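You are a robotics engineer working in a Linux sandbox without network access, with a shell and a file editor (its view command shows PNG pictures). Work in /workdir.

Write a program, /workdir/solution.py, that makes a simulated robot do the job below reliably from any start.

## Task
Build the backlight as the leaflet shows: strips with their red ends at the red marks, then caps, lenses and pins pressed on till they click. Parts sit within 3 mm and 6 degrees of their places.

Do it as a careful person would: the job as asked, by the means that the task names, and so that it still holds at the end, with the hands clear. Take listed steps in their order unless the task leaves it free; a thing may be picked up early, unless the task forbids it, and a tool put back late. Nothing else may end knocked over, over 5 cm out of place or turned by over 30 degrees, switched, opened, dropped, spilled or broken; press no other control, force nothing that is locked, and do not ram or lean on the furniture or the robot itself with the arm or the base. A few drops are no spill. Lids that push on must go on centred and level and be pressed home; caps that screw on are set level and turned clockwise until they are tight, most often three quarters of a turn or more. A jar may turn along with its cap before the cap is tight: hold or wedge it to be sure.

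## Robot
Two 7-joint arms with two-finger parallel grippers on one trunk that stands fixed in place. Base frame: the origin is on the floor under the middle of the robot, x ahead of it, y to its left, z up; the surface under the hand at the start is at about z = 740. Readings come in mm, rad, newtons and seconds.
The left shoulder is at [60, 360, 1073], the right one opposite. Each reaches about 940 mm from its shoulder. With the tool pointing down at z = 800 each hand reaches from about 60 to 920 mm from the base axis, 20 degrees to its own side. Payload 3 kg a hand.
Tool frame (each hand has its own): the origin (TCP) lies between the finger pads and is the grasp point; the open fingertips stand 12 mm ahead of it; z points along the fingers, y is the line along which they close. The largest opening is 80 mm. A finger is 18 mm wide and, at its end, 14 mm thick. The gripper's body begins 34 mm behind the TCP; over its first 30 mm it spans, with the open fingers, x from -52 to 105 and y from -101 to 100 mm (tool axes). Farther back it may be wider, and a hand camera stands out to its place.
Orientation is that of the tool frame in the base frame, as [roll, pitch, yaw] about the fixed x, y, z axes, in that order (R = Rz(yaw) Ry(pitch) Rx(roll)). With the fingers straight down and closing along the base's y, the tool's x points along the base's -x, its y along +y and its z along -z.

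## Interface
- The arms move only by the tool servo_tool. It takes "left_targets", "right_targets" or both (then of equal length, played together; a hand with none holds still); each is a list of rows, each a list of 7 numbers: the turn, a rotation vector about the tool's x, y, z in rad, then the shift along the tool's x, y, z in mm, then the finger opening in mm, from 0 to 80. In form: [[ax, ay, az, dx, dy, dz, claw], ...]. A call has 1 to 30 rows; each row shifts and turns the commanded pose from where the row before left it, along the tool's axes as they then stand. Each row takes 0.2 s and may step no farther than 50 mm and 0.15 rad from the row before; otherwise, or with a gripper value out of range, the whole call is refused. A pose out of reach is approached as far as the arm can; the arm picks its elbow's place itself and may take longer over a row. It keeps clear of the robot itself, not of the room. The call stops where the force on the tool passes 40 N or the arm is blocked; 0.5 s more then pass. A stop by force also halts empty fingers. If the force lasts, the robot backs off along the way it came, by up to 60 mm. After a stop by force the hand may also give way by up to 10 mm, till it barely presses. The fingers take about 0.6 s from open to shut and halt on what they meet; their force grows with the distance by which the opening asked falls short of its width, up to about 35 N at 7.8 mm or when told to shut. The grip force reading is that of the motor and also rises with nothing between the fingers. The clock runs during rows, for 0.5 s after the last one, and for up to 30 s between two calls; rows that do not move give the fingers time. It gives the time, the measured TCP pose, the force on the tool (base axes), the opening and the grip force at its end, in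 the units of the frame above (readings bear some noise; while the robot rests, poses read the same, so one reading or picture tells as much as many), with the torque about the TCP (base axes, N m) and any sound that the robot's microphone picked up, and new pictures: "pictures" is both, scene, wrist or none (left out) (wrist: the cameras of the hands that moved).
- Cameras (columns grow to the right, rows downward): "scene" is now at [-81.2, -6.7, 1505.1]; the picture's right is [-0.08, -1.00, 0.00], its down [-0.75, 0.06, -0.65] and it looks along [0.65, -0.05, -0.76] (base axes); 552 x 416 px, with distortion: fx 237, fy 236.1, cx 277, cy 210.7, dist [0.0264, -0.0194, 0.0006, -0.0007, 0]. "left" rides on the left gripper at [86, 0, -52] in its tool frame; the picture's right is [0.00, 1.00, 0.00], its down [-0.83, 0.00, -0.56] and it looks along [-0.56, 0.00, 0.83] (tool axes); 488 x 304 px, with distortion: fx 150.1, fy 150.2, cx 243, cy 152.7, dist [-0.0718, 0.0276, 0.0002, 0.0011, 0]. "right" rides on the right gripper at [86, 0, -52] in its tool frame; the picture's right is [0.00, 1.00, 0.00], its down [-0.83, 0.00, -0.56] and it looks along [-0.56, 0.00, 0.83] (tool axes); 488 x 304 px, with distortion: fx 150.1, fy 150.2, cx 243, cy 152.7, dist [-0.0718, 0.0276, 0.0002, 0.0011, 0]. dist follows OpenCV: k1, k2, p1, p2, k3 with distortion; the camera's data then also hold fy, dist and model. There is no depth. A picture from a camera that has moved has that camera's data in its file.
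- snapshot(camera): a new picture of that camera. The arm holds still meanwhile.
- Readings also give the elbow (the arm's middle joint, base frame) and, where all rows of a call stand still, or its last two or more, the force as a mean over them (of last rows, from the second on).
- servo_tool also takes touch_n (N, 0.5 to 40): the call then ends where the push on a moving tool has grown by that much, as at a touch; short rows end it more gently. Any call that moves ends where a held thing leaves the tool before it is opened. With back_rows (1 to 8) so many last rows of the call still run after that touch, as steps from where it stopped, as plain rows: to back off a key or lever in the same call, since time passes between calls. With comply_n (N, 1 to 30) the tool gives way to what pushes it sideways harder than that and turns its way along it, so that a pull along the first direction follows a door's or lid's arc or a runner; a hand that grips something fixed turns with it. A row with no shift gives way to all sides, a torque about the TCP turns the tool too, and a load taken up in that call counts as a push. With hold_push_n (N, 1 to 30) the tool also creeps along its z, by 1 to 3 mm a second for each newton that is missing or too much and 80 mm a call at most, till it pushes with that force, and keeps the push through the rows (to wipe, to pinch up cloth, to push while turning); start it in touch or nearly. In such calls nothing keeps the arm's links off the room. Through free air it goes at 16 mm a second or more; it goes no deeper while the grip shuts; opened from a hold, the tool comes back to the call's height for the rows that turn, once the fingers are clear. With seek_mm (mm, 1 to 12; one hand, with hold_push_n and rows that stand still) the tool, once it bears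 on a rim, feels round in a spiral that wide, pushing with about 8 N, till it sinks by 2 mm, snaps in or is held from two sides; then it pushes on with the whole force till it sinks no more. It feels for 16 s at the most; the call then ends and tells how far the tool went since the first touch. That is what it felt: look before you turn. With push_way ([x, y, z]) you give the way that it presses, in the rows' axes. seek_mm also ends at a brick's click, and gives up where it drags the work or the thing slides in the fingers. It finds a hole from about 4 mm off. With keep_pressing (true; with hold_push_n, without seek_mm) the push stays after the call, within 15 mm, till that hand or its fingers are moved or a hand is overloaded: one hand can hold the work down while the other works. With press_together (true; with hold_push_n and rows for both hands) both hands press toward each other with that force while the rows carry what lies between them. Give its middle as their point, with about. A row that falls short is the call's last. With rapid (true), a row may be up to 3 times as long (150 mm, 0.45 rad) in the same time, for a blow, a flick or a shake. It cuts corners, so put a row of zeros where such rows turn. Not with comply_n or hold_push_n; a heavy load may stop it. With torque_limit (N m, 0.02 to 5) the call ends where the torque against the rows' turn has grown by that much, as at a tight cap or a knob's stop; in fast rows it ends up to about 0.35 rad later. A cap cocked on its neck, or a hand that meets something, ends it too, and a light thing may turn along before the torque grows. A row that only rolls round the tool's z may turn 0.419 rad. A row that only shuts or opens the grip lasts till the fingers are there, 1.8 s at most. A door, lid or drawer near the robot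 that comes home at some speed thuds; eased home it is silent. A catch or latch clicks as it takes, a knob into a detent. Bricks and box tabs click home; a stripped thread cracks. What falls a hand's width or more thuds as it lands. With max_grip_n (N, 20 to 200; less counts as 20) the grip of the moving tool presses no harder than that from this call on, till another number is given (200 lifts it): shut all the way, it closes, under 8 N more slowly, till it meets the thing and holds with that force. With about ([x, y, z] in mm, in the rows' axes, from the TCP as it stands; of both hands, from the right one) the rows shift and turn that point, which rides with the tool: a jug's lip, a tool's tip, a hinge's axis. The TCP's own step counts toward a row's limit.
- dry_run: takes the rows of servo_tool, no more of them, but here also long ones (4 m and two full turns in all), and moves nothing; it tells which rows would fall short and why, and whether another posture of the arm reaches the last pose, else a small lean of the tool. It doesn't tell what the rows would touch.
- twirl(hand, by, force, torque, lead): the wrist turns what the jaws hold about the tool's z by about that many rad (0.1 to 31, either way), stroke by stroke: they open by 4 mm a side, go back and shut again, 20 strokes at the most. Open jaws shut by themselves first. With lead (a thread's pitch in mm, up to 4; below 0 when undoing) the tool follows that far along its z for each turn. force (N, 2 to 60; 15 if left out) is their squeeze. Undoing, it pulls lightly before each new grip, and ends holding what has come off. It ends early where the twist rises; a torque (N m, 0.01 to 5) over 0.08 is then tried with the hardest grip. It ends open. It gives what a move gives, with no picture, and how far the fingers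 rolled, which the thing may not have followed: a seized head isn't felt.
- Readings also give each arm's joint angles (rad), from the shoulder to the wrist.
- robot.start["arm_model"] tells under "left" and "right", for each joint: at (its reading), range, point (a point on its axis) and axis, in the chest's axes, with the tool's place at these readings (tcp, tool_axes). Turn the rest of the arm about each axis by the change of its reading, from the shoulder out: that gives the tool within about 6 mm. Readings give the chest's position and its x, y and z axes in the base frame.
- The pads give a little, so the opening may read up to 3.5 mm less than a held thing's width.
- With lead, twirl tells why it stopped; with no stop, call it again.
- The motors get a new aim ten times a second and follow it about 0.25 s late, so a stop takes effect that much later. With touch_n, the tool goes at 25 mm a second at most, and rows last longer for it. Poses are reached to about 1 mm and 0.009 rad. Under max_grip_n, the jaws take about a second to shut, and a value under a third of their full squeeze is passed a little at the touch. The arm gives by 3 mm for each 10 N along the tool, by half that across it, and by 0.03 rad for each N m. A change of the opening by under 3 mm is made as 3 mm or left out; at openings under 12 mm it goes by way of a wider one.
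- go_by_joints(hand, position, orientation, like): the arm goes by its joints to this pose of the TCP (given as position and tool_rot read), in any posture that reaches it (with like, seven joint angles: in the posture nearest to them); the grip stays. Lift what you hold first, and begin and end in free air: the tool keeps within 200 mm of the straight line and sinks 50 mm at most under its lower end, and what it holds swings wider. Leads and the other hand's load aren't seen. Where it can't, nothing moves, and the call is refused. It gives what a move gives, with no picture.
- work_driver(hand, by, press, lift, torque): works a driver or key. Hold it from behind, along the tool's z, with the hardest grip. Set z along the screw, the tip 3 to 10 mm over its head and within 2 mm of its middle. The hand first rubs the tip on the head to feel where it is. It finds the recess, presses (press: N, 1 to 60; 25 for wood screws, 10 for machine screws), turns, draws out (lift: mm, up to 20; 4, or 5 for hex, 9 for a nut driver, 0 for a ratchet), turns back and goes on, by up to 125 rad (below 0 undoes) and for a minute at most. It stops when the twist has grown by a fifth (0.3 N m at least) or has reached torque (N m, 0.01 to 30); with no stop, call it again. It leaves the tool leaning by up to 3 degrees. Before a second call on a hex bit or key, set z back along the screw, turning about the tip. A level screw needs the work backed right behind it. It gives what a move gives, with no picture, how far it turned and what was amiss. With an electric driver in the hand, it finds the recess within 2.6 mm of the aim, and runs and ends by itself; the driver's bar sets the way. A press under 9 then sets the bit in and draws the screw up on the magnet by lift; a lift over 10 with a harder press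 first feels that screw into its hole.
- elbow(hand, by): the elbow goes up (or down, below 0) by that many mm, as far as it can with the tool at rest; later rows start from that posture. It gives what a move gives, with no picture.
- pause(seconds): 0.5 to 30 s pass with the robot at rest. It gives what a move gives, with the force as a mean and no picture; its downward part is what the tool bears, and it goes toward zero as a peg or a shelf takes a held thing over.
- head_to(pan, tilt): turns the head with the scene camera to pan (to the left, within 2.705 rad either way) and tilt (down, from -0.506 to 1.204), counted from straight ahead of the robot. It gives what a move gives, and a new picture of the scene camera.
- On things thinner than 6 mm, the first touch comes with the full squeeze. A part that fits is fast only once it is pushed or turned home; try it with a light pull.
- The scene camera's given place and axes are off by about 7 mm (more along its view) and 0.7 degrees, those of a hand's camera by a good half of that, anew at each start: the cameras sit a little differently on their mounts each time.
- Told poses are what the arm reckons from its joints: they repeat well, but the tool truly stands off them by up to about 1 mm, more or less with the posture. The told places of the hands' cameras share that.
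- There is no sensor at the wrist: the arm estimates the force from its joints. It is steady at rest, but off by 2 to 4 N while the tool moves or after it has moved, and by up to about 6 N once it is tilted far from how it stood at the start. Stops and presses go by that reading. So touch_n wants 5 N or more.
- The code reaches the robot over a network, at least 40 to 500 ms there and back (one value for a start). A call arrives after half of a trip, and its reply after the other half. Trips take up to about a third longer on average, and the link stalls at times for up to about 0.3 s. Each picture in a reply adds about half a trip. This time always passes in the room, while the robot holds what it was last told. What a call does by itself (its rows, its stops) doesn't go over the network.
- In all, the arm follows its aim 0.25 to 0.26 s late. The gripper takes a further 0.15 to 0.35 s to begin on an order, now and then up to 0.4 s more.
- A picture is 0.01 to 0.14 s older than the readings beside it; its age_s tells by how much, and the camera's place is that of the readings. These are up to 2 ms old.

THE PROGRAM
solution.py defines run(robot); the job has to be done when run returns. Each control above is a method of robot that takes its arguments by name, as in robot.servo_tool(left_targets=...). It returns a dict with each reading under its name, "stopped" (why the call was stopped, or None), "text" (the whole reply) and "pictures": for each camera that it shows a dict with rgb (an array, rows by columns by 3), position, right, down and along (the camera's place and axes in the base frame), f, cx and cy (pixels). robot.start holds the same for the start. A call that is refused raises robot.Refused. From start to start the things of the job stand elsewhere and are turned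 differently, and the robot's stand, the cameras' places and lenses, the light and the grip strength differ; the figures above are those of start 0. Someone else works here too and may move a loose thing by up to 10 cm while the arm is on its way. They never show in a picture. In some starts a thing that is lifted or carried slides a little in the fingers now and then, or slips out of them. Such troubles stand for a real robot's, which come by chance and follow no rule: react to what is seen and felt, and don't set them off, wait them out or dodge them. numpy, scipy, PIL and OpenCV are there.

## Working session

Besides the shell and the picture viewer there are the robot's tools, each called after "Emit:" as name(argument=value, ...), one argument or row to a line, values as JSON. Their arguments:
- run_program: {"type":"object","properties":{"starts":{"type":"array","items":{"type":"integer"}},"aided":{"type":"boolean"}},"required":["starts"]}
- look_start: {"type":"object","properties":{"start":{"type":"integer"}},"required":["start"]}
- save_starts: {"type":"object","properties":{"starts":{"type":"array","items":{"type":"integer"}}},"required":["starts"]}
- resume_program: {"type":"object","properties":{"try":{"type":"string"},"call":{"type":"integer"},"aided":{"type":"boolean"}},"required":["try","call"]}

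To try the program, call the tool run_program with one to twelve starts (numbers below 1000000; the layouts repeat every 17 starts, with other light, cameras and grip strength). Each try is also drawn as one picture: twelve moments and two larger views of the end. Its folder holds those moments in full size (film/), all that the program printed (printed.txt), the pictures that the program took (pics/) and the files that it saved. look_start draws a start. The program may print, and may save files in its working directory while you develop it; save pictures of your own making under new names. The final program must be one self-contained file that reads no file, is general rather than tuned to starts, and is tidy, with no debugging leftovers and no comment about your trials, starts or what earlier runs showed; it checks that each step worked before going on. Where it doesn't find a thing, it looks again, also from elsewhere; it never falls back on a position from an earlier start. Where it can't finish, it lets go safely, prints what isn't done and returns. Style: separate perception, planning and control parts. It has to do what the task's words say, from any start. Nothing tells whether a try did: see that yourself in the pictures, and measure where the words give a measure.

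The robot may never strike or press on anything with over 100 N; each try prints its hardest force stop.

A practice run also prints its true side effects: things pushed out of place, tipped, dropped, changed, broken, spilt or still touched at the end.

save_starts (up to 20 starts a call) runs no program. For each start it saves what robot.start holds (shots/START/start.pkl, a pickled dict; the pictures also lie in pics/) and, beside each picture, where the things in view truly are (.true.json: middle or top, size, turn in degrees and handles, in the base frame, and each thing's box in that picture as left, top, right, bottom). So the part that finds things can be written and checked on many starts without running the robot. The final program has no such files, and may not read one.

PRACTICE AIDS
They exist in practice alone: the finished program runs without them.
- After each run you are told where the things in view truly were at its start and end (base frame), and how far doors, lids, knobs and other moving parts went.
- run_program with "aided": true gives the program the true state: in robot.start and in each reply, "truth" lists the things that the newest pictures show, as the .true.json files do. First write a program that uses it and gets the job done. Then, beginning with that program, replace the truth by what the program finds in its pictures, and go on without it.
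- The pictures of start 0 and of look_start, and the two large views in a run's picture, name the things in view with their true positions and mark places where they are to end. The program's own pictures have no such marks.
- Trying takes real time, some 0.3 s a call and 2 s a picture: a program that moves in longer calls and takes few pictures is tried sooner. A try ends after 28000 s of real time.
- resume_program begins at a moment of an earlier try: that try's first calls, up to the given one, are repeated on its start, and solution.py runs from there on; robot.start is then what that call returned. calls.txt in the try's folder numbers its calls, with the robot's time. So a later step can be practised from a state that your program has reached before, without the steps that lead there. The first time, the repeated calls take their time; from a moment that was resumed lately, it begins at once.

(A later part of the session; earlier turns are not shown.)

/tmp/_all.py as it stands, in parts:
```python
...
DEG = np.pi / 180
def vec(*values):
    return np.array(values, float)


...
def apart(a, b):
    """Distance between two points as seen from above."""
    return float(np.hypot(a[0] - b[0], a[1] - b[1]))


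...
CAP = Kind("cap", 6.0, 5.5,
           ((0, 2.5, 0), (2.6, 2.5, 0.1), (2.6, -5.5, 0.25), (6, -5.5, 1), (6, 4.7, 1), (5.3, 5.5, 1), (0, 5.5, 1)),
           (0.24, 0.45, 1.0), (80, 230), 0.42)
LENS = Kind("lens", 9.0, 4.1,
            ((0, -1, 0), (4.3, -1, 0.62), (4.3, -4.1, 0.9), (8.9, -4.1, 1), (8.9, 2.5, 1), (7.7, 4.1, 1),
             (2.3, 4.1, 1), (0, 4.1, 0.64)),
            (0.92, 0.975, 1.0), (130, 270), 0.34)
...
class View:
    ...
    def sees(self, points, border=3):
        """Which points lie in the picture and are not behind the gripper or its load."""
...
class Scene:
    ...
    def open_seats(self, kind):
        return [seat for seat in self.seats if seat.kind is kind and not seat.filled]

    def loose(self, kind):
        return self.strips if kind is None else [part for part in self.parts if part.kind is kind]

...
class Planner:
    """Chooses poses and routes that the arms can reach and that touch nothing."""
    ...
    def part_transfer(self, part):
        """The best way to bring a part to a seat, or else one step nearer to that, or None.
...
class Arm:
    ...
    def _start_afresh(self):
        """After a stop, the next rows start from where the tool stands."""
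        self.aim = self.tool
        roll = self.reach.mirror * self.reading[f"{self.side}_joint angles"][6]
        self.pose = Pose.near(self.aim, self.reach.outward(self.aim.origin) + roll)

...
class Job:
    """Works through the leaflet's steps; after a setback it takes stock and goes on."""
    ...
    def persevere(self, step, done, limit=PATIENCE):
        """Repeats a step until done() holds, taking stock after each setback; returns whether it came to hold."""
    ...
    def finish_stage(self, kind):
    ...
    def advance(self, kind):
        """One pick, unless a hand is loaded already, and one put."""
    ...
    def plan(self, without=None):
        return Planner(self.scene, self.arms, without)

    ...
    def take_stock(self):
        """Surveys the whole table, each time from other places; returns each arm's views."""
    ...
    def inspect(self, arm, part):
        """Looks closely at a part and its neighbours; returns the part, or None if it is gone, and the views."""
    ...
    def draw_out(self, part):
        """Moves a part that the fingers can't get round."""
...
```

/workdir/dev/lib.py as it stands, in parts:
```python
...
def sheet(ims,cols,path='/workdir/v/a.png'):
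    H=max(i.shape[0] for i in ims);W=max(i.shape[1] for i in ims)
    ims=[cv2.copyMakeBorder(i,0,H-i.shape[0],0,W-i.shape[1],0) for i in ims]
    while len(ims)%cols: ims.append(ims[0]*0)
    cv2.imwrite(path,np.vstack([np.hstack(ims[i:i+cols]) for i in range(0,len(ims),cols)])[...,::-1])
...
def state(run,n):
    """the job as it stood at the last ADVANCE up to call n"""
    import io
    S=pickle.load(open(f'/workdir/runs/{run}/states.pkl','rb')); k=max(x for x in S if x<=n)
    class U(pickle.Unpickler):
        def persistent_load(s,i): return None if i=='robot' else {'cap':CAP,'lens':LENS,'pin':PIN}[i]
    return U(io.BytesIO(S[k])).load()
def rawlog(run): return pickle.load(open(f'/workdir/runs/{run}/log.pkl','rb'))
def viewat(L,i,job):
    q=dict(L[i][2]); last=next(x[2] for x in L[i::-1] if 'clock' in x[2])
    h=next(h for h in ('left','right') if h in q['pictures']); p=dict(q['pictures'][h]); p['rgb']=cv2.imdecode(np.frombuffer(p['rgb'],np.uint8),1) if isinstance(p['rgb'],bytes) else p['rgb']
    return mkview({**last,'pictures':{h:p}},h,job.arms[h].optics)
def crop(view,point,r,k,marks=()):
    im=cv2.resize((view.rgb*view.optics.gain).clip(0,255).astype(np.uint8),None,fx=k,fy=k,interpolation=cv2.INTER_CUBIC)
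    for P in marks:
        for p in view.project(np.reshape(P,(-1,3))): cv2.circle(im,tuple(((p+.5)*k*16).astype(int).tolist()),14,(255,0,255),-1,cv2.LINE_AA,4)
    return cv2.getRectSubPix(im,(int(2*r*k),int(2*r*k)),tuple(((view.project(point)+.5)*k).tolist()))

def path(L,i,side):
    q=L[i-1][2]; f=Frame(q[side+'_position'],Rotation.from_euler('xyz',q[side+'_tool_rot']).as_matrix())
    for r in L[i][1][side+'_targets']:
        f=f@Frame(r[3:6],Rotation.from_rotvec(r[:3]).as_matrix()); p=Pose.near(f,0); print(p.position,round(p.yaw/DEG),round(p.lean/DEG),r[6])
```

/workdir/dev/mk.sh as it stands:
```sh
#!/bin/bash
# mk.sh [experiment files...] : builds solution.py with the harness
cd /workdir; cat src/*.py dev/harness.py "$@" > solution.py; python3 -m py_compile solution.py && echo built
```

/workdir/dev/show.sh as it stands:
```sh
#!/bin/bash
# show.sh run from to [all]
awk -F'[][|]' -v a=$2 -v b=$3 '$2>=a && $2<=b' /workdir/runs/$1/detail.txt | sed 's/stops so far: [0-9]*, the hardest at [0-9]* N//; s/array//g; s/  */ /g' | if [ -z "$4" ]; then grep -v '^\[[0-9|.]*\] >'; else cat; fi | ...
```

```bash
cd /workdir && sed -n 60,300p src/b4_scene.py
```

```text
    def open_seats(self, kind):
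        return [seat for seat in self.seats if seat.kind is kind and not seat.filled]

    def loose(self, kind):
        return self.strips if kind is None else [part for part in self.parts if part.kind is kind]

    def holes(self):
        """Where a pin can stand on its drum."""
        sockets = [self.chassis(seat.point) for seat in self.seats if seat.kind is PIN]
        return sockets + list(self.furniture["holder"](HOLDER_HOLES) if "holder" in self.furniture else [])

    def free_holes(self):
        return [hole for hole in self.holes() if not self.over_chassis(hole) and self.is_free(hole, PIN)]

    def is_free(self, point, kind, but=None):
        """Whether no loose part leaves too little room for one of that kind at a point."""
        return all(apart(point, part.centre) > part.kind.radius + kind.radius + 2.5
                   for part in self.parts if part is not but)

    def seat_under(self, part):
        """The open seat on which a part stands, or None."""
        return next((seat for seat in self.open_seats(part.kind)
                     if part.upright and apart(self.chassis(seat.point), part.centre) < 2.5), None)

    def forget(self, thing):
        self.strips = [strip for strip in self.strips if strip is not thing]
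        self.parts = [part for part in self.parts if part is not thing]

    def pieces(self, without=None, parts=True):
        things = [(frame, PIECES[name]) for name, frame in self.furniture.items()]
        things += [(self.chassis @ Frame(seat.point), seat.kind.pieces if seat.kind else STRIP_PIECES)
                   for seat in self.seats if seat.filled]
        things += [(strip, STRIP_PIECES) for strip in self.strips if strip is not without]
        things += [(part.frame, part.kind.pieces) for part in self.parts if parts and part is not without]
        return [frame(piece) for frame, pieces in things for piece in pieces]

    def ground(self):
        """What parts may rest on."""
        return Relief(self.table, self.pieces(parts=False))

    def survey(self, views):
        """Takes stock of everything from views that cover the table."""
        self.furniture.update(find_furniture(views, self.table))
        if "chassis" not in self.furniture:
            return
        if not any(seat.kind and seat.filled for seat in self.seats):
            self.sort_strips(find_strips(views, self.table))
        overview = Overview(views, self.table)
        green = cv2.medianBlur((overview.votes(is_table) > 0).astype(np.uint8), 7)
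        inland = cv2.erode(green, np.ones((21, 21), np.uint8), borderValue=0) > 0
        self.bare_table = overview.points[::10, ::10][inland[::10, ::10]]
        self.table_edge = cv2.convexHull(overview.points[inland][:, :2].astype(np.float32))
        unseen = [part for part in self.parts if not any(view.shows(part) for view in views)]
        self.parts = self.find_parts(views)
        self.parts += [part for part in unseen if all(apart(part.centre, other.centre) > 15 for other in self.parts)]

    def sort_strips(self, strips):
        """Tells the loose strips from those that still lie where they were laid."""
        laid = [seat for seat in self.seats if seat.kind is None and seat.filled]
        self.strips = [strip for strip in strips if all(self.strip_error(strip, seat) > 4.5 for seat in laid)]
        for seat in laid:
            seat.filled = any(self.strip_error(strip, seat) <= 4.5 for strip in strips)

    def strip_error(self, strip, seat):
        """How far a strip's holes are from the feet of a seat's studs."""
        holes = np.array([(x, 0, 0) for x in STRIP_HOLES])
        return abs(strip(holes) - self.chassis(seat.point + holes)).max()

    def buried(self, strip):
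        """Whether some other loose strip lies over a strip's place."""
        others = [other(piece) for other in self.strips if other is not strip for piece in STRIP_PIECES]
        face = strip(grid(np.arange(-STRIP_HALF[0], STRIP_HALF[0], 3), (-STRIP_HALF[1], 0, STRIP_HALF[1])))
        return bool((Relief(self.table, others).under(face) > face[..., 2] + 0.5).any())

    def over_chassis(self, points, margin=0.0):
        return (abs(self.chassis.inverse()(points)[..., :2]) < vec(*CHASSIS_HALF) + margin).all(-1)

    def inland(self, point):
        """How far a point lies from the table's edge."""
        return cv2.pointPolygonTest(self.table_edge, point[:2].tolist(), True) + 40

    def spots(self, view, ground):
        """Guesses at the blue and the pale parts in one view."""
        leaflet = [self.furniture["leaflet"](piece * (1, 1.1, 1)) for piece in PIECES["leaflet"]
                   if "leaflet" in self.furniture]
        pale = [self.chassis(slab(CHASSIS_HALF, WALL_HEIGHT))] + [
            strip(slab(vec(*STRIP_HALF) + 3, PLUG_HEIGHT)) for strip in self.strips]
        rays = view.rays
        heights = self.table + vec(0.5, 5, 10, 15, 19, 25, 60, 120, 190, 250)
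        samples = np.array([view.at_height(rays, height) for height in heights if height < view.camera.origin[2]])
        free = view.sees(samples[0], border=1)
        for kind, test, screens in ((CAP, is_blue, leaflet), (LENS, is_pale, leaflet + pale)):
            screened = (Relief(self.table, screens).under(samples, 2) > samples[..., 2]).any(0)
            for ray, pixels in view.blobs(test, rays, free & ~screened):
                path = view.at_height(ray, self.table + np.arange(40.0, 3, -1)[:, None])
                centre = path[np.argmax(path[:, 2] <= ground.under(path) + 5.5)]
                area = pixels * (np.linalg.norm(centre - view.camera.origin) / view.focal[0]) ** 2
                if pixels > 3 and 35 < area < 1500 and self.inland(centre) > 5:
                    yield Part(kind, centre)

    def strays(self, view):
        """Guesses at pale parts that have fallen into the chassis, as far as a view looks down into it."""
        eye = view.camera.origin
        if not self.open_seats(CAP) and self.over_chassis(eye, eye[2] - self.table):
            for spot in self.backdrop(view).spots():
                if self.over_chassis(spot, -6) and unit(eye - spot)[2] > 0.72:
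                    yield Part(LENS, spot)

    def review(self, view, centre, radius):
        """Brings the loose parts round a point up to date."""
        def covered(part):
            return apart(part.centre, centre) < radius and view.shows(part)

        found = self.find_parts([view], covered)
        self.parts = found + [part for part in self.parts if not covered(part)
                              and not any(self.shows_same(view, new, part) for new in found)]

    def find_parts(self, views, wanted=lambda guess: True):
        """The loose parts that the views show, each as told by the view that shows it best."""
        ground = self.ground()
        guesses = [(view, guess) for view in views for guess in (*self.spots(view, ground), *self.strays(view))
                   if wanted(guess)]
        guesses.sort(key=lambda pair: np.sum((pair[0].camera.origin - pair[1].centre) ** 2 * (3, 3, 1)))
        known = [Part(seat.kind, self.chassis(seat.point)) for seat in self.seats if seat.kind and seat.filled]
        parts = []
        for view, guess in guesses:
            if not any(self.shows_same(view, guess, other) for other in known + parts):
                part = self.settle(self.identify([view], guess, 7), ground)
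                if part.quality > 0.52 and not any(self.shows_same(view, part, other) for other in known + parts):
                    parts.append(part)
        return parts

    def identify(self, views, guess, scope):
        """What the views show within scope of a guess, as a sighting for each."""
        near = self.over_chassis(guess.centre, 20)
        patches = [Patch(view, guess, scope, self.backdrop(view) if near else None) for view in views]
        return best_sightings(patches, guess)

    def backdrop(self, view):
        if view.backdrop is None:
            details = CHASSIS_DETAILS + [piece + seat.point for seat in self.seats if seat.filled
                                         for piece in (seat.kind.pieces if seat.kind else [PLUG_PIECE])]
            details += [DIODE_PIECE + seat.point - LENS.half_height * UP
                        for seat in self.open_seats(LENS) if not self.shows_filled(view, seat)]
            details += [block((STRIP_HOLES[1], STRIP_HALF[0] + 1), (y - STRIP_HALF[1], y + STRIP_HALF[1]),
                              LAID_STRIP_HEIGHT, FLOOR_HEIGHT) for y in RIB_ROWS if not self.open_seats(CAP)]
            view.backdrop = Backdrop(view, self.chassis_in(view) or self.chassis, details)
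        return view.backdrop

    @staticmethod
    def shows_same(view, part, other):
        offset = np.cross(other.centre - part.centre, unit(part.centre - view.camera.origin))
        return (part.kind is CAP) == (other.kind is CAP) and np.linalg.norm(offset) < other.kind.radius + 6

    def settle(self, sightings, ground):
        """The part that the sightings show, at the height that suits what it rests on."""
        part = sightings[0].part
        centre = triangulate(sightings, part.centre[2], 5.0)
        supports = np.unique(ground.under(centre + np.vstack([ring(3, 0, 8), ring(0, 0, 1)])))
        on_its_peg = part.kind is PIN and part.upright and all(apart(hole, centre) > 7 for hole in self.holes())
        height = min(supports + (-PEG_TIP[2] if on_its_peg else part.clearance), key=lambda z: abs(z - centre[2]))
        crossing = min(a.ray @ b.ray for a in sightings for b in sightings) < np.cos(20 * DEG)
        doubt = 5.0 if crossing and abs(height - centre[2]) > 3 else 0.6
        quality = np.mean([sighting.part.quality for sighting in sightings])
        return self.as_remembered(replace(part, centre=triangulate(sightings, height, doubt), quality=quality))

    def as_remembered(self, part):
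        """A part on its side looks much alike from both ends, so one that was just stood there keeps its facing."""
        known = self.half_turned
        if (known and known.kind is part.kind and apart(known.centre, part.centre) < 20
                and known.frame.axis @ part.frame.axis < -0.8):
            return replace(part, yaw=part.yaw + np.pi, tilt=np.pi - part.tilt)
        return part

    def chassis_features(self, eye):
        """The outline of all that is fixed in the chassis by now."""
        laid = [seat.point for seat in self.seats if seat.kind is None and seat.filled]
        covers = [seat for seat in self.seats if seat.kind and seat.filled]
        bare_rows = [y for y in RIB_ROWS if all(point[1] != y for point in laid)]
        strip, rim = strip_outline(), rim_outline(eye)
        steep = unit(eye - rim.points)[:, 2] > 0.5
        outline = Outline.join([chassis_outline(eye, bare_rows), rim.where(steep)]
                               + [over_the_wall(replace(strip, points=strip.points + point), eye) for point in laid])
        for seat in covers:
            outline = outline.where(np.linalg.norm((outline.points - seat.point)[:, :2], axis=1) > 7)
        drums = [Outline.silhouette([seat.kind.drum + seat.point], eye, BLUE if seat.kind is CAP else ANY, spacing=2.5)
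                 for seat in covers if seat.kind is not PIN]
        return Outline.join([outline] + [over_the_wall(drum, eye) for drum in drums])

    def agreement(self, view, chassis):
        """How well a view bears out a place of the chassis, lengthwise or crosswise, whichever is less."""
        outline = self.chassis_features(chassis.inverse()(view.camera.origin))
        visible, found, _, offsets = view.find_edges(chassis(outline.points), outline, chassis.axes, 2)
        hits, lengthwise = found & (abs(offsets) < 0.9), abs(outline.tangents[:, 0]) > 0.8
        return min(hits[some].sum() / (visible[some].sum() + 4) for some in (lengthwise, ~lengthwise))

    def chassis_in(self, view, scope=6):
        """The chassis' frame as a view shows it, or None if it is not within about scope of where it was."""
        steps = np.arange(-scope, scope + 1, 6)
        shifts = sorted(grid(steps, steps).reshape(-1, 3), key=np.linalg.norm)
        best, found = 0.42, None
        for shift in shifts:
            frame, _ = fit_level([view], self.chassis_features, self.chassis @ Frame(shift), (2, 2, 0.7, 0.01),
                                 (6, 4, 2, 2))
            agreement = self.agreement(view, frame)
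            if agreement > best:
                best, found = agreement, frame
            if best > 0.55:
                break
        return found

    def track_chassis(self, view, scope=6):
        """Follows the chassis as it creeps; returns what chassis_in does."""
        frame = self.chassis_in(view, scope)
        if frame:
            self.furniture["chassis"] = Frame.level((*frame.origin[:2], self.table), frame.yaw)
        return frame

    def shows_filled(self, view, seat):
        """Whether a seat is seen to hold its part, or None if the view can't tell."""
        if seat.kind is None:
            strip = fit_strip([view], self.chassis @ Frame(seat.point), (2, 2, 3, 0.02, 0.03, 0.01))
            return strip is not None and self.strip_error(strip, seat) < 3
        top = self.chassis(seat.point + seat.kind.half_height * UP)
        if not view.sees(top + ring(12, 0, 6)).all():
            return None
        if seat.kind is CAP:
            return is_blue(view.colours(top + ring(2.5, 0, 8))).mean() > 0.7
        if seat.kind is PIN:
            return is_beige(view.colours(top + ring(4.5, 0, 12))).mean() > 0.5
        return find_diode(view, self.chassis(seat.point + DIODE_IN_LENS)) is None

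    @staticmethod
    def locate(view, chassis, seat):
        """Where a seat is, or None if it is covered; strips have some play, so a lens goes by its diode."""
        diode = chassis(seat.point + DIODE_IN_LENS)
        if seat.kind is not LENS or not view.sees(diode + ring(6, 0, 8)).all():
            return chassis(seat.point)
        seen = find_diode(view, diode)
        return None if seen is None else seen - DIODE_IN_LENS
```

```bash
cd /workdir && echo "030_start155 92" > dev/resume.txt && cat > dev/xs.py <<'E'

def scenario(rec,job):
    for a in job.arms.values(): a.load=None; a._start_afresh(); a.claw=a.opening
    for s in job.scene.seats:
        if s.kind is CAP: s.filled=str(s)!='cap at (135, -60)'
    job.scene.parts=[p for p in job.scene.parts if p.kind is not CAP]
    job.take_stock()
    print('caps',job.finish_stage(CAP))
    job.wind_up=lambda: None
    touches=Planner._touches
    def far(n): return sorted(job.scene.loose(LENS),key=lambda p:-p.centre[0])[n]
    def forced(part,shift,lean,opening):
        part,_=job.inspect(job.arms['left'],part); c=part.centre.copy()
        sh=Planner._shifts
        Planner._touches=lambda s,p: [t for t in touches(s,p) if t[2]==opening and abs(t[3].lean/DEG-lean)<1]
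        Planner._shifts=lambda s,p: [(0,vec(*shift,0))]
        try: job.draw_out(part)
        except Setback as e: print('forced',e); return part
        finally: Planner._touches,Planner._shifts=touches,sh
        new,_=job.inspect(job.arms['left'],part)
        print(f'lean {lean} op {opening} from',c[:2].round(),'asked',shift,'went',new and (new.centre-c)[:2].round(),new and round(new.tilt/DEG))
        return new or part
    p=far(0)
    for shift,lean,op in (((40,0),30,0),((40,0),35,80),((-40,0),-40,80),((40,0),-50,0),((-40,0),30,80)):
        p=forced(p,shift,lean,op)
E
dev/mk.sh dev/xj.py dev/xs.py
```

```text
built
```

Emit:
resume_program(
  try="029_start155",
  call=219,
)

```text
start 155: the program ran to its end; ended at 562 s after 0 calls; force stops 0; side effects: none; picture: runs/031_start155/film.png
truly, at the start (base frame, mm): backlight chassis middle [694.0, -14.0, 750.0], turned 89.0 degrees; diode strip middle [673.0, -222.0, 762.0], turned 0.0 degrees; diode strip middle [673.0, -272.0, 762.0], turned 0.0 degrees; diode strip middle [673.0, -322.0, 762.0], turned 0.0 degrees; retaining cap middle [663.0, -364.0, 757.0], turned 111.0 degrees; retaining cap middle [681.0, -462.0, 745.0], turned 157.0 degrees; retaining cap middle [622.0, -399.0, 757.0], turned -72.0 degrees; diode lens middle [819.0, 251.0, 744.0], turned 179.0 degrees; diode lens middle [812.0, 190.0, 744.0], turned 23.0 degrees; diode lens middle [770.0, 187.0, 744.0], turned -18.0 degrees; diode lens middle [701.0, 312.0, 756.0], turned -90.0 degrees; diode lens middle [733.0, 276.0, 756.0], turned 81.0 degrees; diode lens middle [701.0, 228.0, 756.0], turned -90.0 degrees; diode lens middle [689.0, 358.0, 744.0], turned 71.0 degrees; diode lens middle [655.0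, 270.0, 756.0], turned -90.0 degrees; diode lens middle [655.0, 228.0, 756.0], turned -90.0 degrees
truly, at the end (base frame, mm): backlight chassis middle [694.0, -13.0, 750.0], turned 88.0 degrees; diode strip middle [633.0, -11.0, 755.0], turned 88.0 degrees; diode strip middle [693.0, -13.0, 755.0], turned 88.0 degrees; diode strip middle [753.0, -15.0, 755.0], turned 88.0 degrees; retaining cap middle [630.0, -129.0, 759.0], turned -65.0 degrees; retaining cap middle [638.0, 124.0, 759.0], turned 114.0 degrees; retaining cap middle [698.0, 122.0, 759.0], turned -19.0 degrees; diode lens middle [819.0, 251.0, 744.0], turned 179.0 degrees; diode lens middle [812.0, 190.0, 744.0], turned 23.0 degrees; diode lens middle [701.0, 312.0, 756.0], turned -90.0 degrees; diode lens middle [733.0, 276.0, 756.0], turned 81.0 degrees; diode lens middle [701.0, 228.0, 756.0], turned -90.0 degrees; diode lens middle [689.0, 358.0, 744.0], turned 71.0 degrees; diode lens middle [655.0, 270.0, 756.0], turned -90.0 degrees; diode lens middle [655.0, 228.0, 756.0], turned -90.0 degrees; support pin middle [742.0, 398.0, 746.0], turned 33.0 degrees
Traceback (most recent call last):
  File "solution.py", line 2672, in run
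    try: experiment(rec)
         ~~~~~~~~~~^^^^^
  File "solution.py", line 2768, in experiment
    job=_resumed(rec) or Job(rec); instrument(rec,job)
        ~~~~~~~~^^^^^
  File "solution.py", line 2761, in _resumed
    job=_load(_pickle.load(open(glob.glob(f'/workdir/runs/{run}/states.pkl')[0],'rb'))[int(call)],rec); rec.n=int(call)
              ~~~~~~~~~~~~~~~~~~~~~~~~~~~~~~~~~~~~~~~~~~~~~~~~~~~~~~~~~~~~~~~~~~~~~~~~^^^^^^^^^^^
KeyError: 92

wall 0 calls 0
```

```bash
cd /workdir && echo "030_start155 161" > dev/resume.txt
```

```text
(no output)
```

Emit:
resume_program(
  try="029_start155",
  call=219,
)

```text
start 155: the program ran to its end; ended at 792 s after 75 calls; force stops 0; side effects: none; picture: runs/032_start155/film.png
truly, at the start (base frame, mm): backlight chassis middle [694.0, -14.0, 750.0], turned 89.0 degrees; diode strip middle [673.0, -222.0, 762.0], turned 0.0 degrees; diode strip middle [673.0, -272.0, 762.0], turned 0.0 degrees; diode strip middle [673.0, -322.0, 762.0], turned 0.0 degrees; retaining cap middle [663.0, -364.0, 757.0], turned 111.0 degrees; retaining cap middle [681.0, -462.0, 745.0], turned 157.0 degrees; retaining cap middle [622.0, -399.0, 757.0], turned -72.0 degrees; diode lens middle [819.0, 251.0, 744.0], turned 179.0 degrees; diode lens middle [812.0, 190.0, 744.0], turned 23.0 degrees; diode lens middle [770.0, 187.0, 744.0], turned -18.0 degrees; diode lens middle [701.0, 312.0, 756.0], turned -90.0 degrees; diode lens middle [733.0, 276.0, 756.0], turned 81.0 degrees; diode lens middle [701.0, 228.0, 756.0], turned -90.0 degrees; diode lens middle [689.0, 358.0, 744.0], turned 71.0 degrees; diode lens middle [655.0, 270.0, 756.0], turned -90.0 degrees; diode lens middle [655.0, 228.0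, 756.0], turned -90.0 degrees
truly, at the end (base frame, mm): backlight chassis middle [694.0, -13.0, 750.0], turned 88.0 degrees; diode strip middle [633.0, -11.0, 755.0], turned 88.0 degrees; diode strip middle [694.0, -13.0, 755.0], turned 88.0 degrees; diode strip middle [753.0, -15.0, 755.0], turned 88.0 degrees; retaining cap middle [758.0, 120.0, 759.0], turned -30.0 degrees; retaining cap middle [630.0, -129.0, 759.0], turned -65.0 degrees; retaining cap middle [638.0, 124.0, 759.0], turned 114.0 degrees; retaining cap middle [698.0, 122.0, 759.0], turned -19.0 degrees; diode lens middle [851.0, 251.0, 744.0], turned 179.0 degrees; diode lens middle [812.0, 190.0, 744.0], turned 23.0 degrees; diode lens middle [770.0, 187.0, 744.0], turned -18.0 degrees; diode lens middle [701.0, 312.0, 756.0], turned -90.0 degrees; diode lens middle [733.0, 276.0, 756.0], turned 81.0 degrees; diode lens middle [701.0, 228.0, 756.0], turned -90.0 degrees; diode lens middle [689.0, 358.0, 744.0], turned 71.0 degrees; diode lens middle [655.0, 270.0, 756.0], turned -90.0 degrees
[170|586] no loose cap is in sight.
[209|704] caps True
[217|730] lean 30 op 0 from [818. 251.] asked (40, 0) went [39.  0.] 0
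[218|733] forced a lens can't be taken
[219|737] forced a lens can't be taken
[228|765] lean -50 op 0 from [858. 251.] asked (40, 0) went [29.  0.] 0
[236|792] lean 30 op 80 from [887. 251.] asked (-40, 0) went [-38.  -1.] 0
[236|792] wall 392 calls 236
```

```bash
cd /workdir; W=210 dev/show.sh 032_start155 160 240 all | grep -v "filled?" | cut -c1-210
```

```text
[170|586.0] SURVEY 740.8 {'cha': (693, -14, 88), 'lea': (860, -100, -4), 'hol': (678, 269, 0), 'boa': (662, -397, 178), 'rac': (674, -273, 0)} strips 0 {'cap': 0, 'lens': 9, 'pin': 5} pin[ 585.9 -253.7 765.3] t
[170|586.0] ADVANCE cap
[170|586.0] !! Trying again: no loose cap is in sight.
[180|622.6] SURVEY 740.8 {'cha': (694, -14, 88), 'lea': (860, -112, -4), 'hol': (678, 269, 0), 'boa': (663, -397, -2), 'rac': (674, -273, 0)} strips 0 {'cap': 1, 'lens': 9, 'pin': 5} pin[ 587.9 -325.8 765.3] t9
[180|622.6] ADVANCE cap
[181|640.4] INSPECT right cap[ 918.3 -371.8 746.3] t0 y0 q0.97 
[182|643.2] > elbow R0 [889.8, -402.4, 778.3] F[0.9, 0.3, 0.8] op29.8/0.1 {'hand': 'right', 'by': 300} right hand out of reach, approached as far as the arm can: row 1
[183|645.2] examine 2 cap[ 918.4 -371.8 746.3] t0 y0 q0.97 q [0.97, 0.96] 
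[184|647.5] lower right (912,-378,756.1 y-135 l-50) over 0.3 xy [ 0.5 -0.4] yaw 0.21 F [ 0.7 -1.1 2. ] CLICK
[185|648.7] grip 10.6 [-1.7 0. 13.6] put lean -50
[188|656.7] lower right (873,-447,756.4 y-135 l-50) over -0.1 xy [-0.1 -0. ] yaw -0.02 F [ 0.7 -0.5 3.1] CLICK
[190|659.5] SET DOWN
[190|659.5] ADVANCE cap
[191|662.3] INSPECT right cap[ 880.4 -439.7 746.3] t0 y0 q0.97 
[193|671.8] examine 2 cap[ 880.4 -439.5 746.4] t0 y0 q0.94 q [0.97, 0.9] 
[194|674.2] lower right (878,-439,756.7 y0 l20) over -0.2 xy [-0.5 0.4] yaw -0.1 F [0. 0.1 2.7] CLICK
[195|676.0] grip 11.0 [ 1. 0. 10.4] seating
[196|681.1] chassis (([693.7, -13.5, 740.9]), 88.02)
[197|683.4] lower right (756,118,769.6 y30 l20) over 1.4 xy [-0.3 0.1] yaw 0.03 F [0.7 0.7 0. ] touch 
[203|688.3] PRESS 27 3/0@1.4 5/1@1.3 8/0@1.3 11/2@1.2 14/4@1.1 17/6@0.1! xy [-0.1 0.3] op 11.0
[206|692.3] SEATED 9
[207|696.0] chassis (([694.4, -13.2, 740.6]), 87.93)
[209|704.0] chassis (([693.3, -13.4, 741.2]), 88.05)
[209|704.0] !! caps True
[210|706.8] INSPECT left lens[818.5 250.8 744.9] t0 y0 q0.97 
[214|721.5] lower left (819,250,763.4 y-62 l30) over -0.3 xy [0.7 0.6] yaw -0.17 F [0. 2.1 0.2] touch 
[216|725.9] DRAG (819,250,763.4 y-62 l30) [40. 0. 0.] 0.0
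[217|729.6] INSPECT left lens[857.8 251. 744.9] t0 y0 q0.98 
[217|729.6] !! lean 30 op 0 from [818. 251.] asked (40, 0) went [39. 0.] 0
[218|732.6] INSPECT left lens[857.6 250.7 744.9] t0 y0 q0.98 
[218|732.6] !! forced a lens can't be taken
[219|736.9] INSPECT left lens[857.7 250.7 744.9] t0 y0 q0.98 
[219|736.9] !! forced a lens can't be taken
[220|741.2] INSPECT left lens[857.6 250.7 744.9] t0 y0 q0.98 
[223|751.0] > elbow L0 [380.8, 519.9, 961.7] F[0.6, 2.8, -2.0] op0.0/30.5 {'hand': 'left', 'by': 300} left hand out of reach, approached as far as the arm can: row 1
[225|758.0] lower left (856,254,762.8 y118 l-50) over -0.2 xy [1. 0.8] yaw 0.09 F [-0.1 3.6 0.3] touch 
[227|762.4] DRAG (856,254,762.8 y118 l-50) [40. 0. 0.] 0.0
[228|764.9] INSPECT left lens[887.1 251.1 744.9] t0 y0 q0.96 
[228|764.9] !! lean -50 op 0 from [858. 251.] asked (40, 0) went [29. 0.] 0
[229|767.7] INSPECT left lens[887.3 251.3 744.9] t0 y0 q0.97 
[233|782.6] lower left (913,291,763.4 y-32 l30) over -0.4 xy [-0.2 -0.1] yaw -0.04 F [ 1.1 2.4 -0.2] touch 
[235|787.0] DRAG (913,291,763.4 y-32 l30) [-40. 0. 0.] 80.0
[236|791.7] INSPECT left lens[849.5 250.5 744.9] t0 y0 q0.99 
[236|791.7] !! lean 30 op 80 from [887. 251.] asked (-40, 0) went [-38. -1.] 0
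```

```bash
cd /workdir && grep SURVEY runs/030_start155/detail.txt runs/032_start155/detail.txt | sed 's/.*strips/strips/'; W=170 dev/show.sh 030_start155 371 500 | grep -E "INSPECT|examine|grip|SEAT|SET|!!"; python3 - <<'E'
import sys; sys.path.insert(0,'/workdir/dev')
from lib import *
job=state('030_start155',348); L=rawlog('030_start155')
ims=[]
for p in job.scene.parts: print(p.kind.name,p.centre,p.tilt/DEG,p.quality)
for i in range(338,349):
    if L[i][2]['pictures']:
        v=viewat(L,i,job)
        for p in job.scene.parts:
            if p.centre[1]<0 and v.sees(p.centre[None]).all(): ims.append(crop(v,p.centre,40,4,[p.centre]))
sheet(ims[:8],4)
E
```

```text
strips 3 {'cap': 6, 'lens': 9, 'pin': 3} pin[ 559.6 -317.7  763. ] t90 y-174 q0.64
strips 3 {'cap': 6, 'lens': 9, 'pin': 2}
strips 0 {'cap': 0, 'lens': 0, 'pin': 4} pin[ 586.1 -250.7  765.3] t90 y-78 q0.55 pin[ 586.4 -219.5  765.3] t90 y-82 q0.54
strips 0 {'cap': 0, 'lens': 1, 'pin': 2} pin[ 586.2 -323.4  765.3] t90 y82 q0.55 lens[ 588.1 -272.4  754.8] t90 y172 q0.53
strips 0 {'cap': 0, 'lens': 9, 'pin': 5} pin[ 585.9 -253.7  765.3] t90 y-78 q0.54 pin[ 586.3 -221.   765.3] t90 y-83 q0.58 pin[ 584.4 -321.4  766.4] t125 y93 q0.52
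strips 0 {'cap': 1, 'lens': 9, 'pin': 5} pin[ 587.9 -325.8  765.3] t90 y-88 q0.61 pin[ 588.3 -271.6  765.3] t90 y-83 q0.54 pin[ 602.6 -424.5  747.3] t90 y84 q0.62
[374|799.5] examine 2 pin[539.1 211.3 747.5] t90 y177 q0.94 q [0.95, 0.93] T cap d[100.9 -90.3 11.5] t0 y116.0
[374|799.5] INSPECT left pin[539.1 211.3 747.5] t90 y177 q0.94 T cap d[100.9 -90.3 11.5] t0 y116.0
[378|820.7] examine 2 pin[539.6 211. 747.3] t90 y177 q0.96 q [0.97, 0.96] T cap d[100.4 -90. 11.7] t0 y116.0
[380|824.9] grip 11.4 [-1.9 0. 12. ] put lean 40
[388|843.4] SET DOWN
[391|854.1] INSPECT left pin[609.5 244.4 756.8] t0 y0 q0.95 T pin d[-0.5 0.6 3.2] t0 y180.0
[392|857.3] examine 2 pin[609.6 244.4 757. ] t0 y0 q0.94 q [0.97, 0.92] T cap d[ 30.4 -123.4 2. ] t0 y116.0
[394|861.5] grip 11.8 [0.2 0. 9. ] seating
[424|895.5] SEATED 19
[426|903.2] examine 2 pin[742.8 393.9 747.4] t90 y123 q0.94 q [0.95, 0.94] T pin d[-0.8 4.1 -1.4] t90 y33.0
[426|903.2] INSPECT left pin[742.8 393.9 747.4] t90 y123 q0.94 T pin d[-0.8 4.1 -1.4] t90 y33.0
[429|915.7] examine 3 pin[742.6 394.2 747.4] t90 y123 q0.94 q [0.95, 0.94, 0.93] T pin d[-0.6 3.8 -1.4] t90 y33.0
[431|920.2] grip 11.3 [-1.3 0. 11.9] put lean 40
[433|928.2] !! Trying again: the left hand lost its load.
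[448|978.1] examine 2 pin[633.6 309.6 759.4] t90 y-25 q0.95 q [0.97, 0.92] T pin d[ 3.4 -0.6 -1.4] t90 y-115.0
[448|978.1] INSPECT left pin[633.6 309.6 759.4] t90 y-25 q0.95 T pin d[ 3.4 -0.6 -1.4] t90 y-115.0
[449|983.5] examine 3 pin[633.8 309.5 759.5] t90 y-25 q0.95 q [0.97, 0.93, 0.95] T pin d[ 3.2 -0.5 -1.5] t90 y-115.0
[451|987.8] grip 11.3 [-2. -0. 12.2] put lean 41
[456|999.5] SET DOWN
[458|1007.4] examine 2 pin[605.1 303. 759.2] t90 y80 q0.93 q [0.96, 0.9] T pin d[ 1.9 4. -1.2] t90 y-8.0
[458|1007.4] INSPECT left pin[605.1 303. 759.2] t90 y80 q0.93 T pin d[ 1.9 4. -1.2] t90 y-8.0
[460|1016.7] examine 3 pin[605.2 303.2 759.3] t90 y80 q0.93 q [0.96, 0.9, 0.93] T cap d[ 34.8 -183.2 -0.3] t0 y116.0
[462|1020.9] grip 11.3 [-1. -0. 12.] put lean 40
[467|1035.0] SET DOWN
[469|1040.0] INSPECT left pin[607.5 290.8 756.8] t0 y0 q0.97 T pin d[0.5 1.2 3.2] t0 y-105.0
[470|1043.2] examine 2 pin[607.3 290.6 757.2] t0 y0 q0.96 q [0.98, 0.94] T pin d[0.7 1.4 2.8] t0 y-105.0
[472|1047.1] grip 11.6 [0.2 0. 9.3] seating
[495|1074.2] SEATED 20
[497|1082.1] !! The backlight is built.
pin [538.62 211.03 747.3 ] 90.0 0.9375337
pin [742.78 393.32 747.3 ] 90.0 0.9590185
pin [ 586.05 -250.74  765.3 ] 90.0 0.545762
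pin [ 586.44 -219.5   765.3 ] 90.0 0.5376956
```

View /workdir/v/a.png

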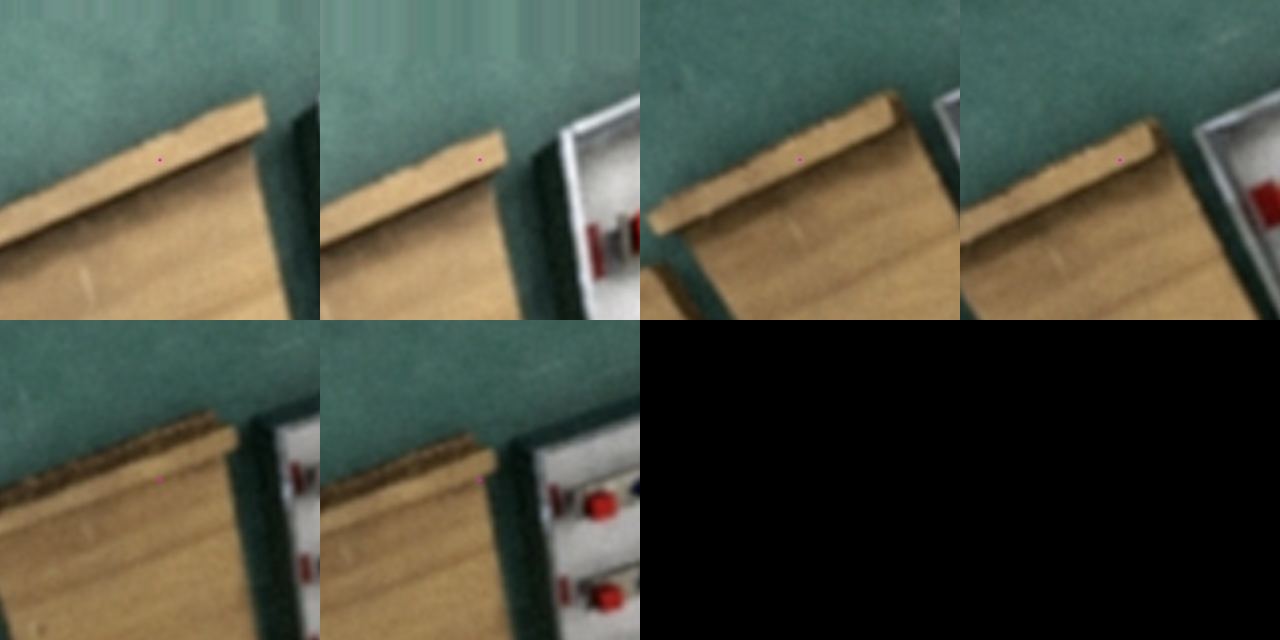

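```bash
cd /workdir && cat > dev/xs.py <<'E'

def scenario(rec,job):
    for a in job.arms.values(): a.load=None; a._start_afresh(); a.claw=a.opening
    for s in job.scene.seats:
        if s.kind is CAP: s.filled=str(s)!='cap at (135, -60)'
    job.scene.parts=[p for p in job.scene.parts if p.kind is not CAP]
    job.wind_up=lambda: None
    def far(): return max(job.scene.loose(LENS),key=lambda p:apart(p.centre,job.arms['left'].reach.shoulder))
    def push(part,goal):
        for _ in range(3):
            part,_=job.inspect(job.arms['left'],part); way=vec(*goal,part.centre[2])-part.centre
            if np.linalg.norm(way)<6: break
            sh=Planner._shifts
            Planner._shifts=lambda s,p: [(20*(1-k),k*way) for k in (1,.9,.8,.7,.6,.5,.3)]
            try: job.draw_out(part)
            except Setback as e: print('forced',e); break
            finally: Planner._shifts=sh
            part.centre=part.centre+0.2*way
        part,_=job.inspect(job.arms['left'],part)
        print('pushed to',part.centre[:2].round(),'takeable',bool(job.plan(part).part_transfer(part)))
    near=lambda xy: min(job.scene.loose(LENS),key=lambda p:apart(p.centre,xy))
    push(near((812,190)),(903,135))
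    push(near((819,251)),(940,245))
    job.choose_part=lambda kind: far()
    for n in (8,7):
        print('seated',job.persevere(lambda: job.advance(LENS), lambda: len(job.scene.open_seats(LENS))<=n,3))
E
dev/mk.sh dev/xj.py dev/xs.py
```

```text
built
```

Emit:
resume_program(
  try="029_start155",
  call=219,
)

```text
start 155: the program ran to its end; ended at 735 s after 45 calls; force stops 0; side effects: none; picture: runs/033_start155/film.png
truly, at the start (base frame, mm): backlight chassis middle [694.0, -14.0, 750.0], turned 89.0 degrees; diode strip middle [673.0, -222.0, 762.0], turned 0.0 degrees; diode strip middle [673.0, -272.0, 762.0], turned 0.0 degrees; diode strip middle [673.0, -322.0, 762.0], turned 0.0 degrees; retaining cap middle [663.0, -364.0, 757.0], turned 111.0 degrees; retaining cap middle [681.0, -462.0, 745.0], turned 157.0 degrees; retaining cap middle [622.0, -399.0, 757.0], turned -72.0 degrees; diode lens middle [819.0, 251.0, 744.0], turned 179.0 degrees; diode lens middle [812.0, 190.0, 744.0], turned 23.0 degrees; diode lens middle [770.0, 187.0, 744.0], turned -18.0 degrees; diode lens middle [701.0, 312.0, 756.0], turned -90.0 degrees; diode lens middle [733.0, 276.0, 756.0], turned 81.0 degrees; diode lens middle [701.0, 228.0, 756.0], turned -90.0 degrees; diode lens middle [689.0, 358.0, 744.0], turned 71.0 degrees; diode lens middle [655.0, 270.0, 756.0], turned -90.0 degrees; diode lens middle [655.0, 228.0, 756.0], turned -90.0 degrees
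truly, at the end (base frame, mm): backlight chassis middle [694.0, -13.0, 750.0], turned 88.0 degrees; diode strip middle [633.0, -11.0, 755.0], turned 88.0 degrees; diode strip middle [693.0, -13.0, 755.0], turned 88.0 degrees; diode strip middle [753.0, -15.0, 755.0], turned 88.0 degrees; retaining cap middle [630.0, -129.0, 759.0], turned -65.0 degrees; retaining cap middle [638.0, 124.0, 759.0], turned 114.0 degrees; retaining cap middle [698.0, 122.0, 759.0], turned -19.0 degrees; diode lens middle [941.0, 245.0, 744.0], turned 178.0 degrees; diode lens middle [898.0, 140.0, 744.0], turned 23.0 degrees; diode lens middle [770.0, 187.0, 744.0], turned -18.0 degrees; diode lens middle [701.0, 312.0, 756.0], turned -90.0 degrees; diode lens middle [733.0, 276.0, 756.0], turned 81.0 degrees; diode lens middle [701.0, 228.0, 756.0], turned -90.0 degrees; diode lens middle [655.0, 270.0, 756.0], turned -90.0 degrees; diode lens middle [655.0, 228.0, 756.0], turned -90.0 degrees; support pin middle [742.0, 398.0, 746.0], turned 33.0 degrees
[187|660] pushed to [897. 140.] takeable False
[206|735] pushed to [940. 244.] takeable False
[206|735] Traceback ANCE',k and k.name),check(s)))
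                                                                      ~~~~~^^^

[206|735] wall 343 calls 206
```

```bash
cd /workdir; ls runs | tail -4; tail -22 runs/033_start155/detail.txt | cut -c1-200
```

```text
030_start155
031_start155
032_start155
033_start155
    ~~~~^^
  File "solution.py", line 2800, in <lambda>
    print('seated',job.persevere(lambda: job.advance(LENS), lambda: len(job.scene.open_seats(LENS))<=n,3))
                                         ~~~~~~~~~~~^^^^^^
  File "solution.py", line 2683, in g
    if before: before(self,*a,**k)
               ~~~~~~^^^^^^^^^^^^^
  File "solution.py", line 2722, in <lambda>
    _wrap(Job,'advance',before=lambda s,k: (_STATES.__setitem__(rec.n,_dump(s)),log('ADVANCE',k and k.name),check(s)))
                                                                      ~~~~~^^^
  File "solution.py", line 2697, in _dump
    _P(b).dump(job)
    ~~~~~~~~~~^^^^^
AttributeError: Can't get local object 'scenario.<locals>.<lambda>'

[206|734.7] !! Traceback ANCE',k and k.name),check(s)))
                                                                      ~~~~~^^^
  File "solution.py", line 2697, in _dump
    _P(b).dump(job)
    ~~~~~~~~~~^^^^^
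AttributeError: Can't get local object 'scenario.<locals>.<lambda>'
```

```bash
cd /workdir && tail -2 runs/033_start155/calls.txt; cat > dev/xs.py <<'E'

def scenario(rec,job):
    for a in job.arms.values(): a.load=None; a._start_afresh(); a.claw=a.opening
    for s in job.scene.seats:
        if s.kind is CAP: s.filled=str(s)!='cap at (135, -60)'
    job.scene.parts=[]
    Job.wind_up=lambda s: None
    job.take_stock()
    print([p.centre[:2].round().tolist() for p in job.scene.loose(LENS)])
    Job.choose_part=lambda s,kind: max((p for p in s.scene.loose(LENS) if p.centre[1]>0),key=lambda p:apart(p.centre,job.arms['left'].reach.shoulder)+500*(p.centre[1]<-1))
    for n in (8,7):
        print('seated',job.persevere(lambda: job.advance(LENS), lambda: len(job.scene.open_seats(LENS))<=n,3))
E
dev/mk.sh dev/xj.py dev/xs.py
```

```text
263 732.9 s elbow
264 734.7 s servo_tool
built
```

Emit:
resume_program(
  try="033_start155",
  call=264,
)

```text
start 155: the program ran to its end; ended at 881 s after 55 calls; force stops 0; side effects: none; picture: runs/034_start155/film.png
truly, at the start (base frame, mm): backlight chassis middle [694.0, -14.0, 750.0], turned 89.0 degrees; diode strip middle [673.0, -222.0, 762.0], turned 0.0 degrees; diode strip middle [673.0, -272.0, 762.0], turned 0.0 degrees; diode strip middle [673.0, -322.0, 762.0], turned 0.0 degrees; retaining cap middle [663.0, -364.0, 757.0], turned 111.0 degrees; retaining cap middle [681.0, -462.0, 745.0], turned 157.0 degrees; retaining cap middle [622.0, -399.0, 757.0], turned -72.0 degrees; diode lens middle [819.0, 251.0, 744.0], turned 179.0 degrees; diode lens middle [812.0, 190.0, 744.0], turned 23.0 degrees; diode lens middle [770.0, 187.0, 744.0], turned -18.0 degrees; diode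 lens middle [701.0, 312.0, 756.0], turned -90.0 degrees; diode lens middle [733.0, 276.0, 756.0], turned 81.0 degrees; diode lens middle [701.0, 228.0, 756.0], turned -90.0 degrees; diode lens middle [689.0, 358.0, 744.0], turned 71.0 degrees; diode lens middle [655.0, 270.0, 756.0], turned -90.0 degrees; diode lens middle [655.0, 228.0, 756.0], turned -90.0 degrees
truly, at the end (base frame, mm): backlight chassis middle [694.0, -13.0, 750.0], turned 88.0 degrees; diode strip middle [634.0, -11.0, 755.0], turned 88.0 degrees; diode strip middle [694.0, -13.0, 755.0], turned 88.0 degrees; diode strip middle [753.0, -15.0, 755.0], turned 88.0 degrees; retaining cap middle [630.0, -129.0, 759.0], turned -65.0 degrees; retaining cap middle [638.0, 124.0, 759.0], turned 114.0 degrees; retaining cap middle [690.0, -131.0, 759.0], turned 107.0 degrees; retaining cap middle [750.0, -133.0, 759.0], turned 130.0 degrees; diode lens middle [634.0, -11.0, 757.0], turned -147.0 degrees; diode lens middle [631.0, -91.0, 757.0], turned -6.0 degrees; diode lens middle [701.0, 312.0, 756.0], turned -90.0 degrees; diode lens middle [655.0, 270.0, 756.0], turned -90.0 degrees; diode lens middle [655.0, 228.0, 756.0], turned -90.0 degrees; support pin middle [742.0, 398.0, 746.0], turned 33.0 degrees; support pin middle [536.0, 212.0, 746.0], turned 177.0 degrees; strip rest middle [673.0, -272.0, 749.0], turned -90.0 degrees
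[170|762] [[655.0, 227.0], [701.0, 226.0], [688.0, 357.0], [655.0, 268.0], [701.0, 311.0], [769.0, 186.0], [733.0, 275.0
[200|856] seated True
[216|881] seated True
[216|881] wall 297 calls 216
```

```bash
cd /workdir; W=190 dev/show.sh 034_start155 160 240 all | grep -v "filled?" | cut -c1-190
```

```text
[170|761.8] SURVEY 740.8 {'cha': (694, -14, 88), 'lea': (860, -100, -4), 'hol': (678, 269, 0), 'boa': (662, -397, 178), 'rac': (674, -274, 0)} strips 0 {'cap': 0, 'lens': 9, 'pin': 2}
[170|761.8] !! [[655.0, 227.0], [701.0, 226.0], [688.0, 357.0], [655.0, 268.0], [701.0, 311.0], [769.0, 186.0], [733.0, 275.0], [941.0, 243.0], [896.0, 139.0]]
[170|761.8] ADVANCE lens
[172|778.1] INSPECT left lens[939.9 244.2 744.9] t0 y0 q0.98 
[176|795.2] lower left (916,285,763.3 y-152 l-40) over -0.0 xy [-0. -0.4] yaw -0.01 F [-1.9 2.2 0.3] touch 
[178|800.8] DRAG (916,285,763.3 y-152 l-40) [-60. 2. 0.] 80.0
[178|800.8] ADVANCE lens
[179|803.6] INSPECT left lens[896.9 139.9 744.9] t0 y0 q0.98 
[181|812.7] examine 2 lens[896.9 139.9 744.9] t0 y0 q0.99 q [0.99] 
[182|815.0] lower left (894,143,756.5 y-45 l35) over 0.0 xy [ 0.2 -0.2] yaw -0.01 F [-0.9 2.2 -1.7] 
[183|816.4] grip 16.1 [ 3.3 0. 11.9] put lean 35
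[186|829.0] lower left (839,244,756.5 y-75 l35) over 0.3 xy [0.1 0.1] yaw -0.21 F [0.3 2.7 0.2] 
[188|831.6] SET DOWN
[188|831.6] ADVANCE lens
[189|836.0] INSPECT left lens[881.6 245.7 744.9] t0 y0 q0.98 
[190|839.9] examine 2 lens[881.6 245.8 744.9] t0 y0 q0.96 q [0.99, 0.94] 
[191|842.4] lower left (883,246,756.5 y-180 l-20) over 0.3 xy [0.3 0.1] yaw 0.18 F [-0.4 2.3 -2.1] 
[192|843.8] grip 16.1 [-5.4 0. 10.6] seating
[193|847.1] chassis (([692.6, -14.1, 741.3]), 88.05)
[194|849.6] lower left (634,-11,770.2 y-150 l-20) over 2.0 xy [ 0.3 -0.3] yaw 0.24 F [-0.1 2.2 -0.9] touch 
[197|852.0] PRESS 27 2/3@1.8 6/2@1.7 7/2@0.5! xy [ 0.2 -0.5] op 16.2
[200|855.8] SEATED 9
[200|855.8] !! seated True
[200|855.8] ADVANCE lens
[201|859.0] INSPECT left lens[839.1 238.4 744.9] t0 y0 q0.98 
[202|862.0] examine 2 lens[839.1 238.5 744.8] t0 y0 q0.96 q [0.98, 0.93] 
[203|864.5] lower left (839,238,754.3 y-135 l0) over -0.3 xy [-0. -0.1] yaw -0.08 F [-0.2 1.3 -0.9] CLICK
[204|865.9] grip 16.7 [0.1 0. 9.2] seating
[205|869.4] chassis (([693.3, -14. , 741.2]), 88.04)
[206|871.7] lower left (631,-92,767.5 y-135 l0) over 0.7 xy [ 0.7 -0.3] yaw -0.08 F [-0.2 2.2 -0.8] touch 
[213|877.4] PRESS 27 3/4@0.6 6/4@0.6 9/4@0.6 12/4@0.6 16/6@0.6 19/6@0.5 20/4@-0.4! xy [ 0.2 -0.3] op 16.7
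[216|881.2] SEATED 10
[216|881.2] !! seated True
```

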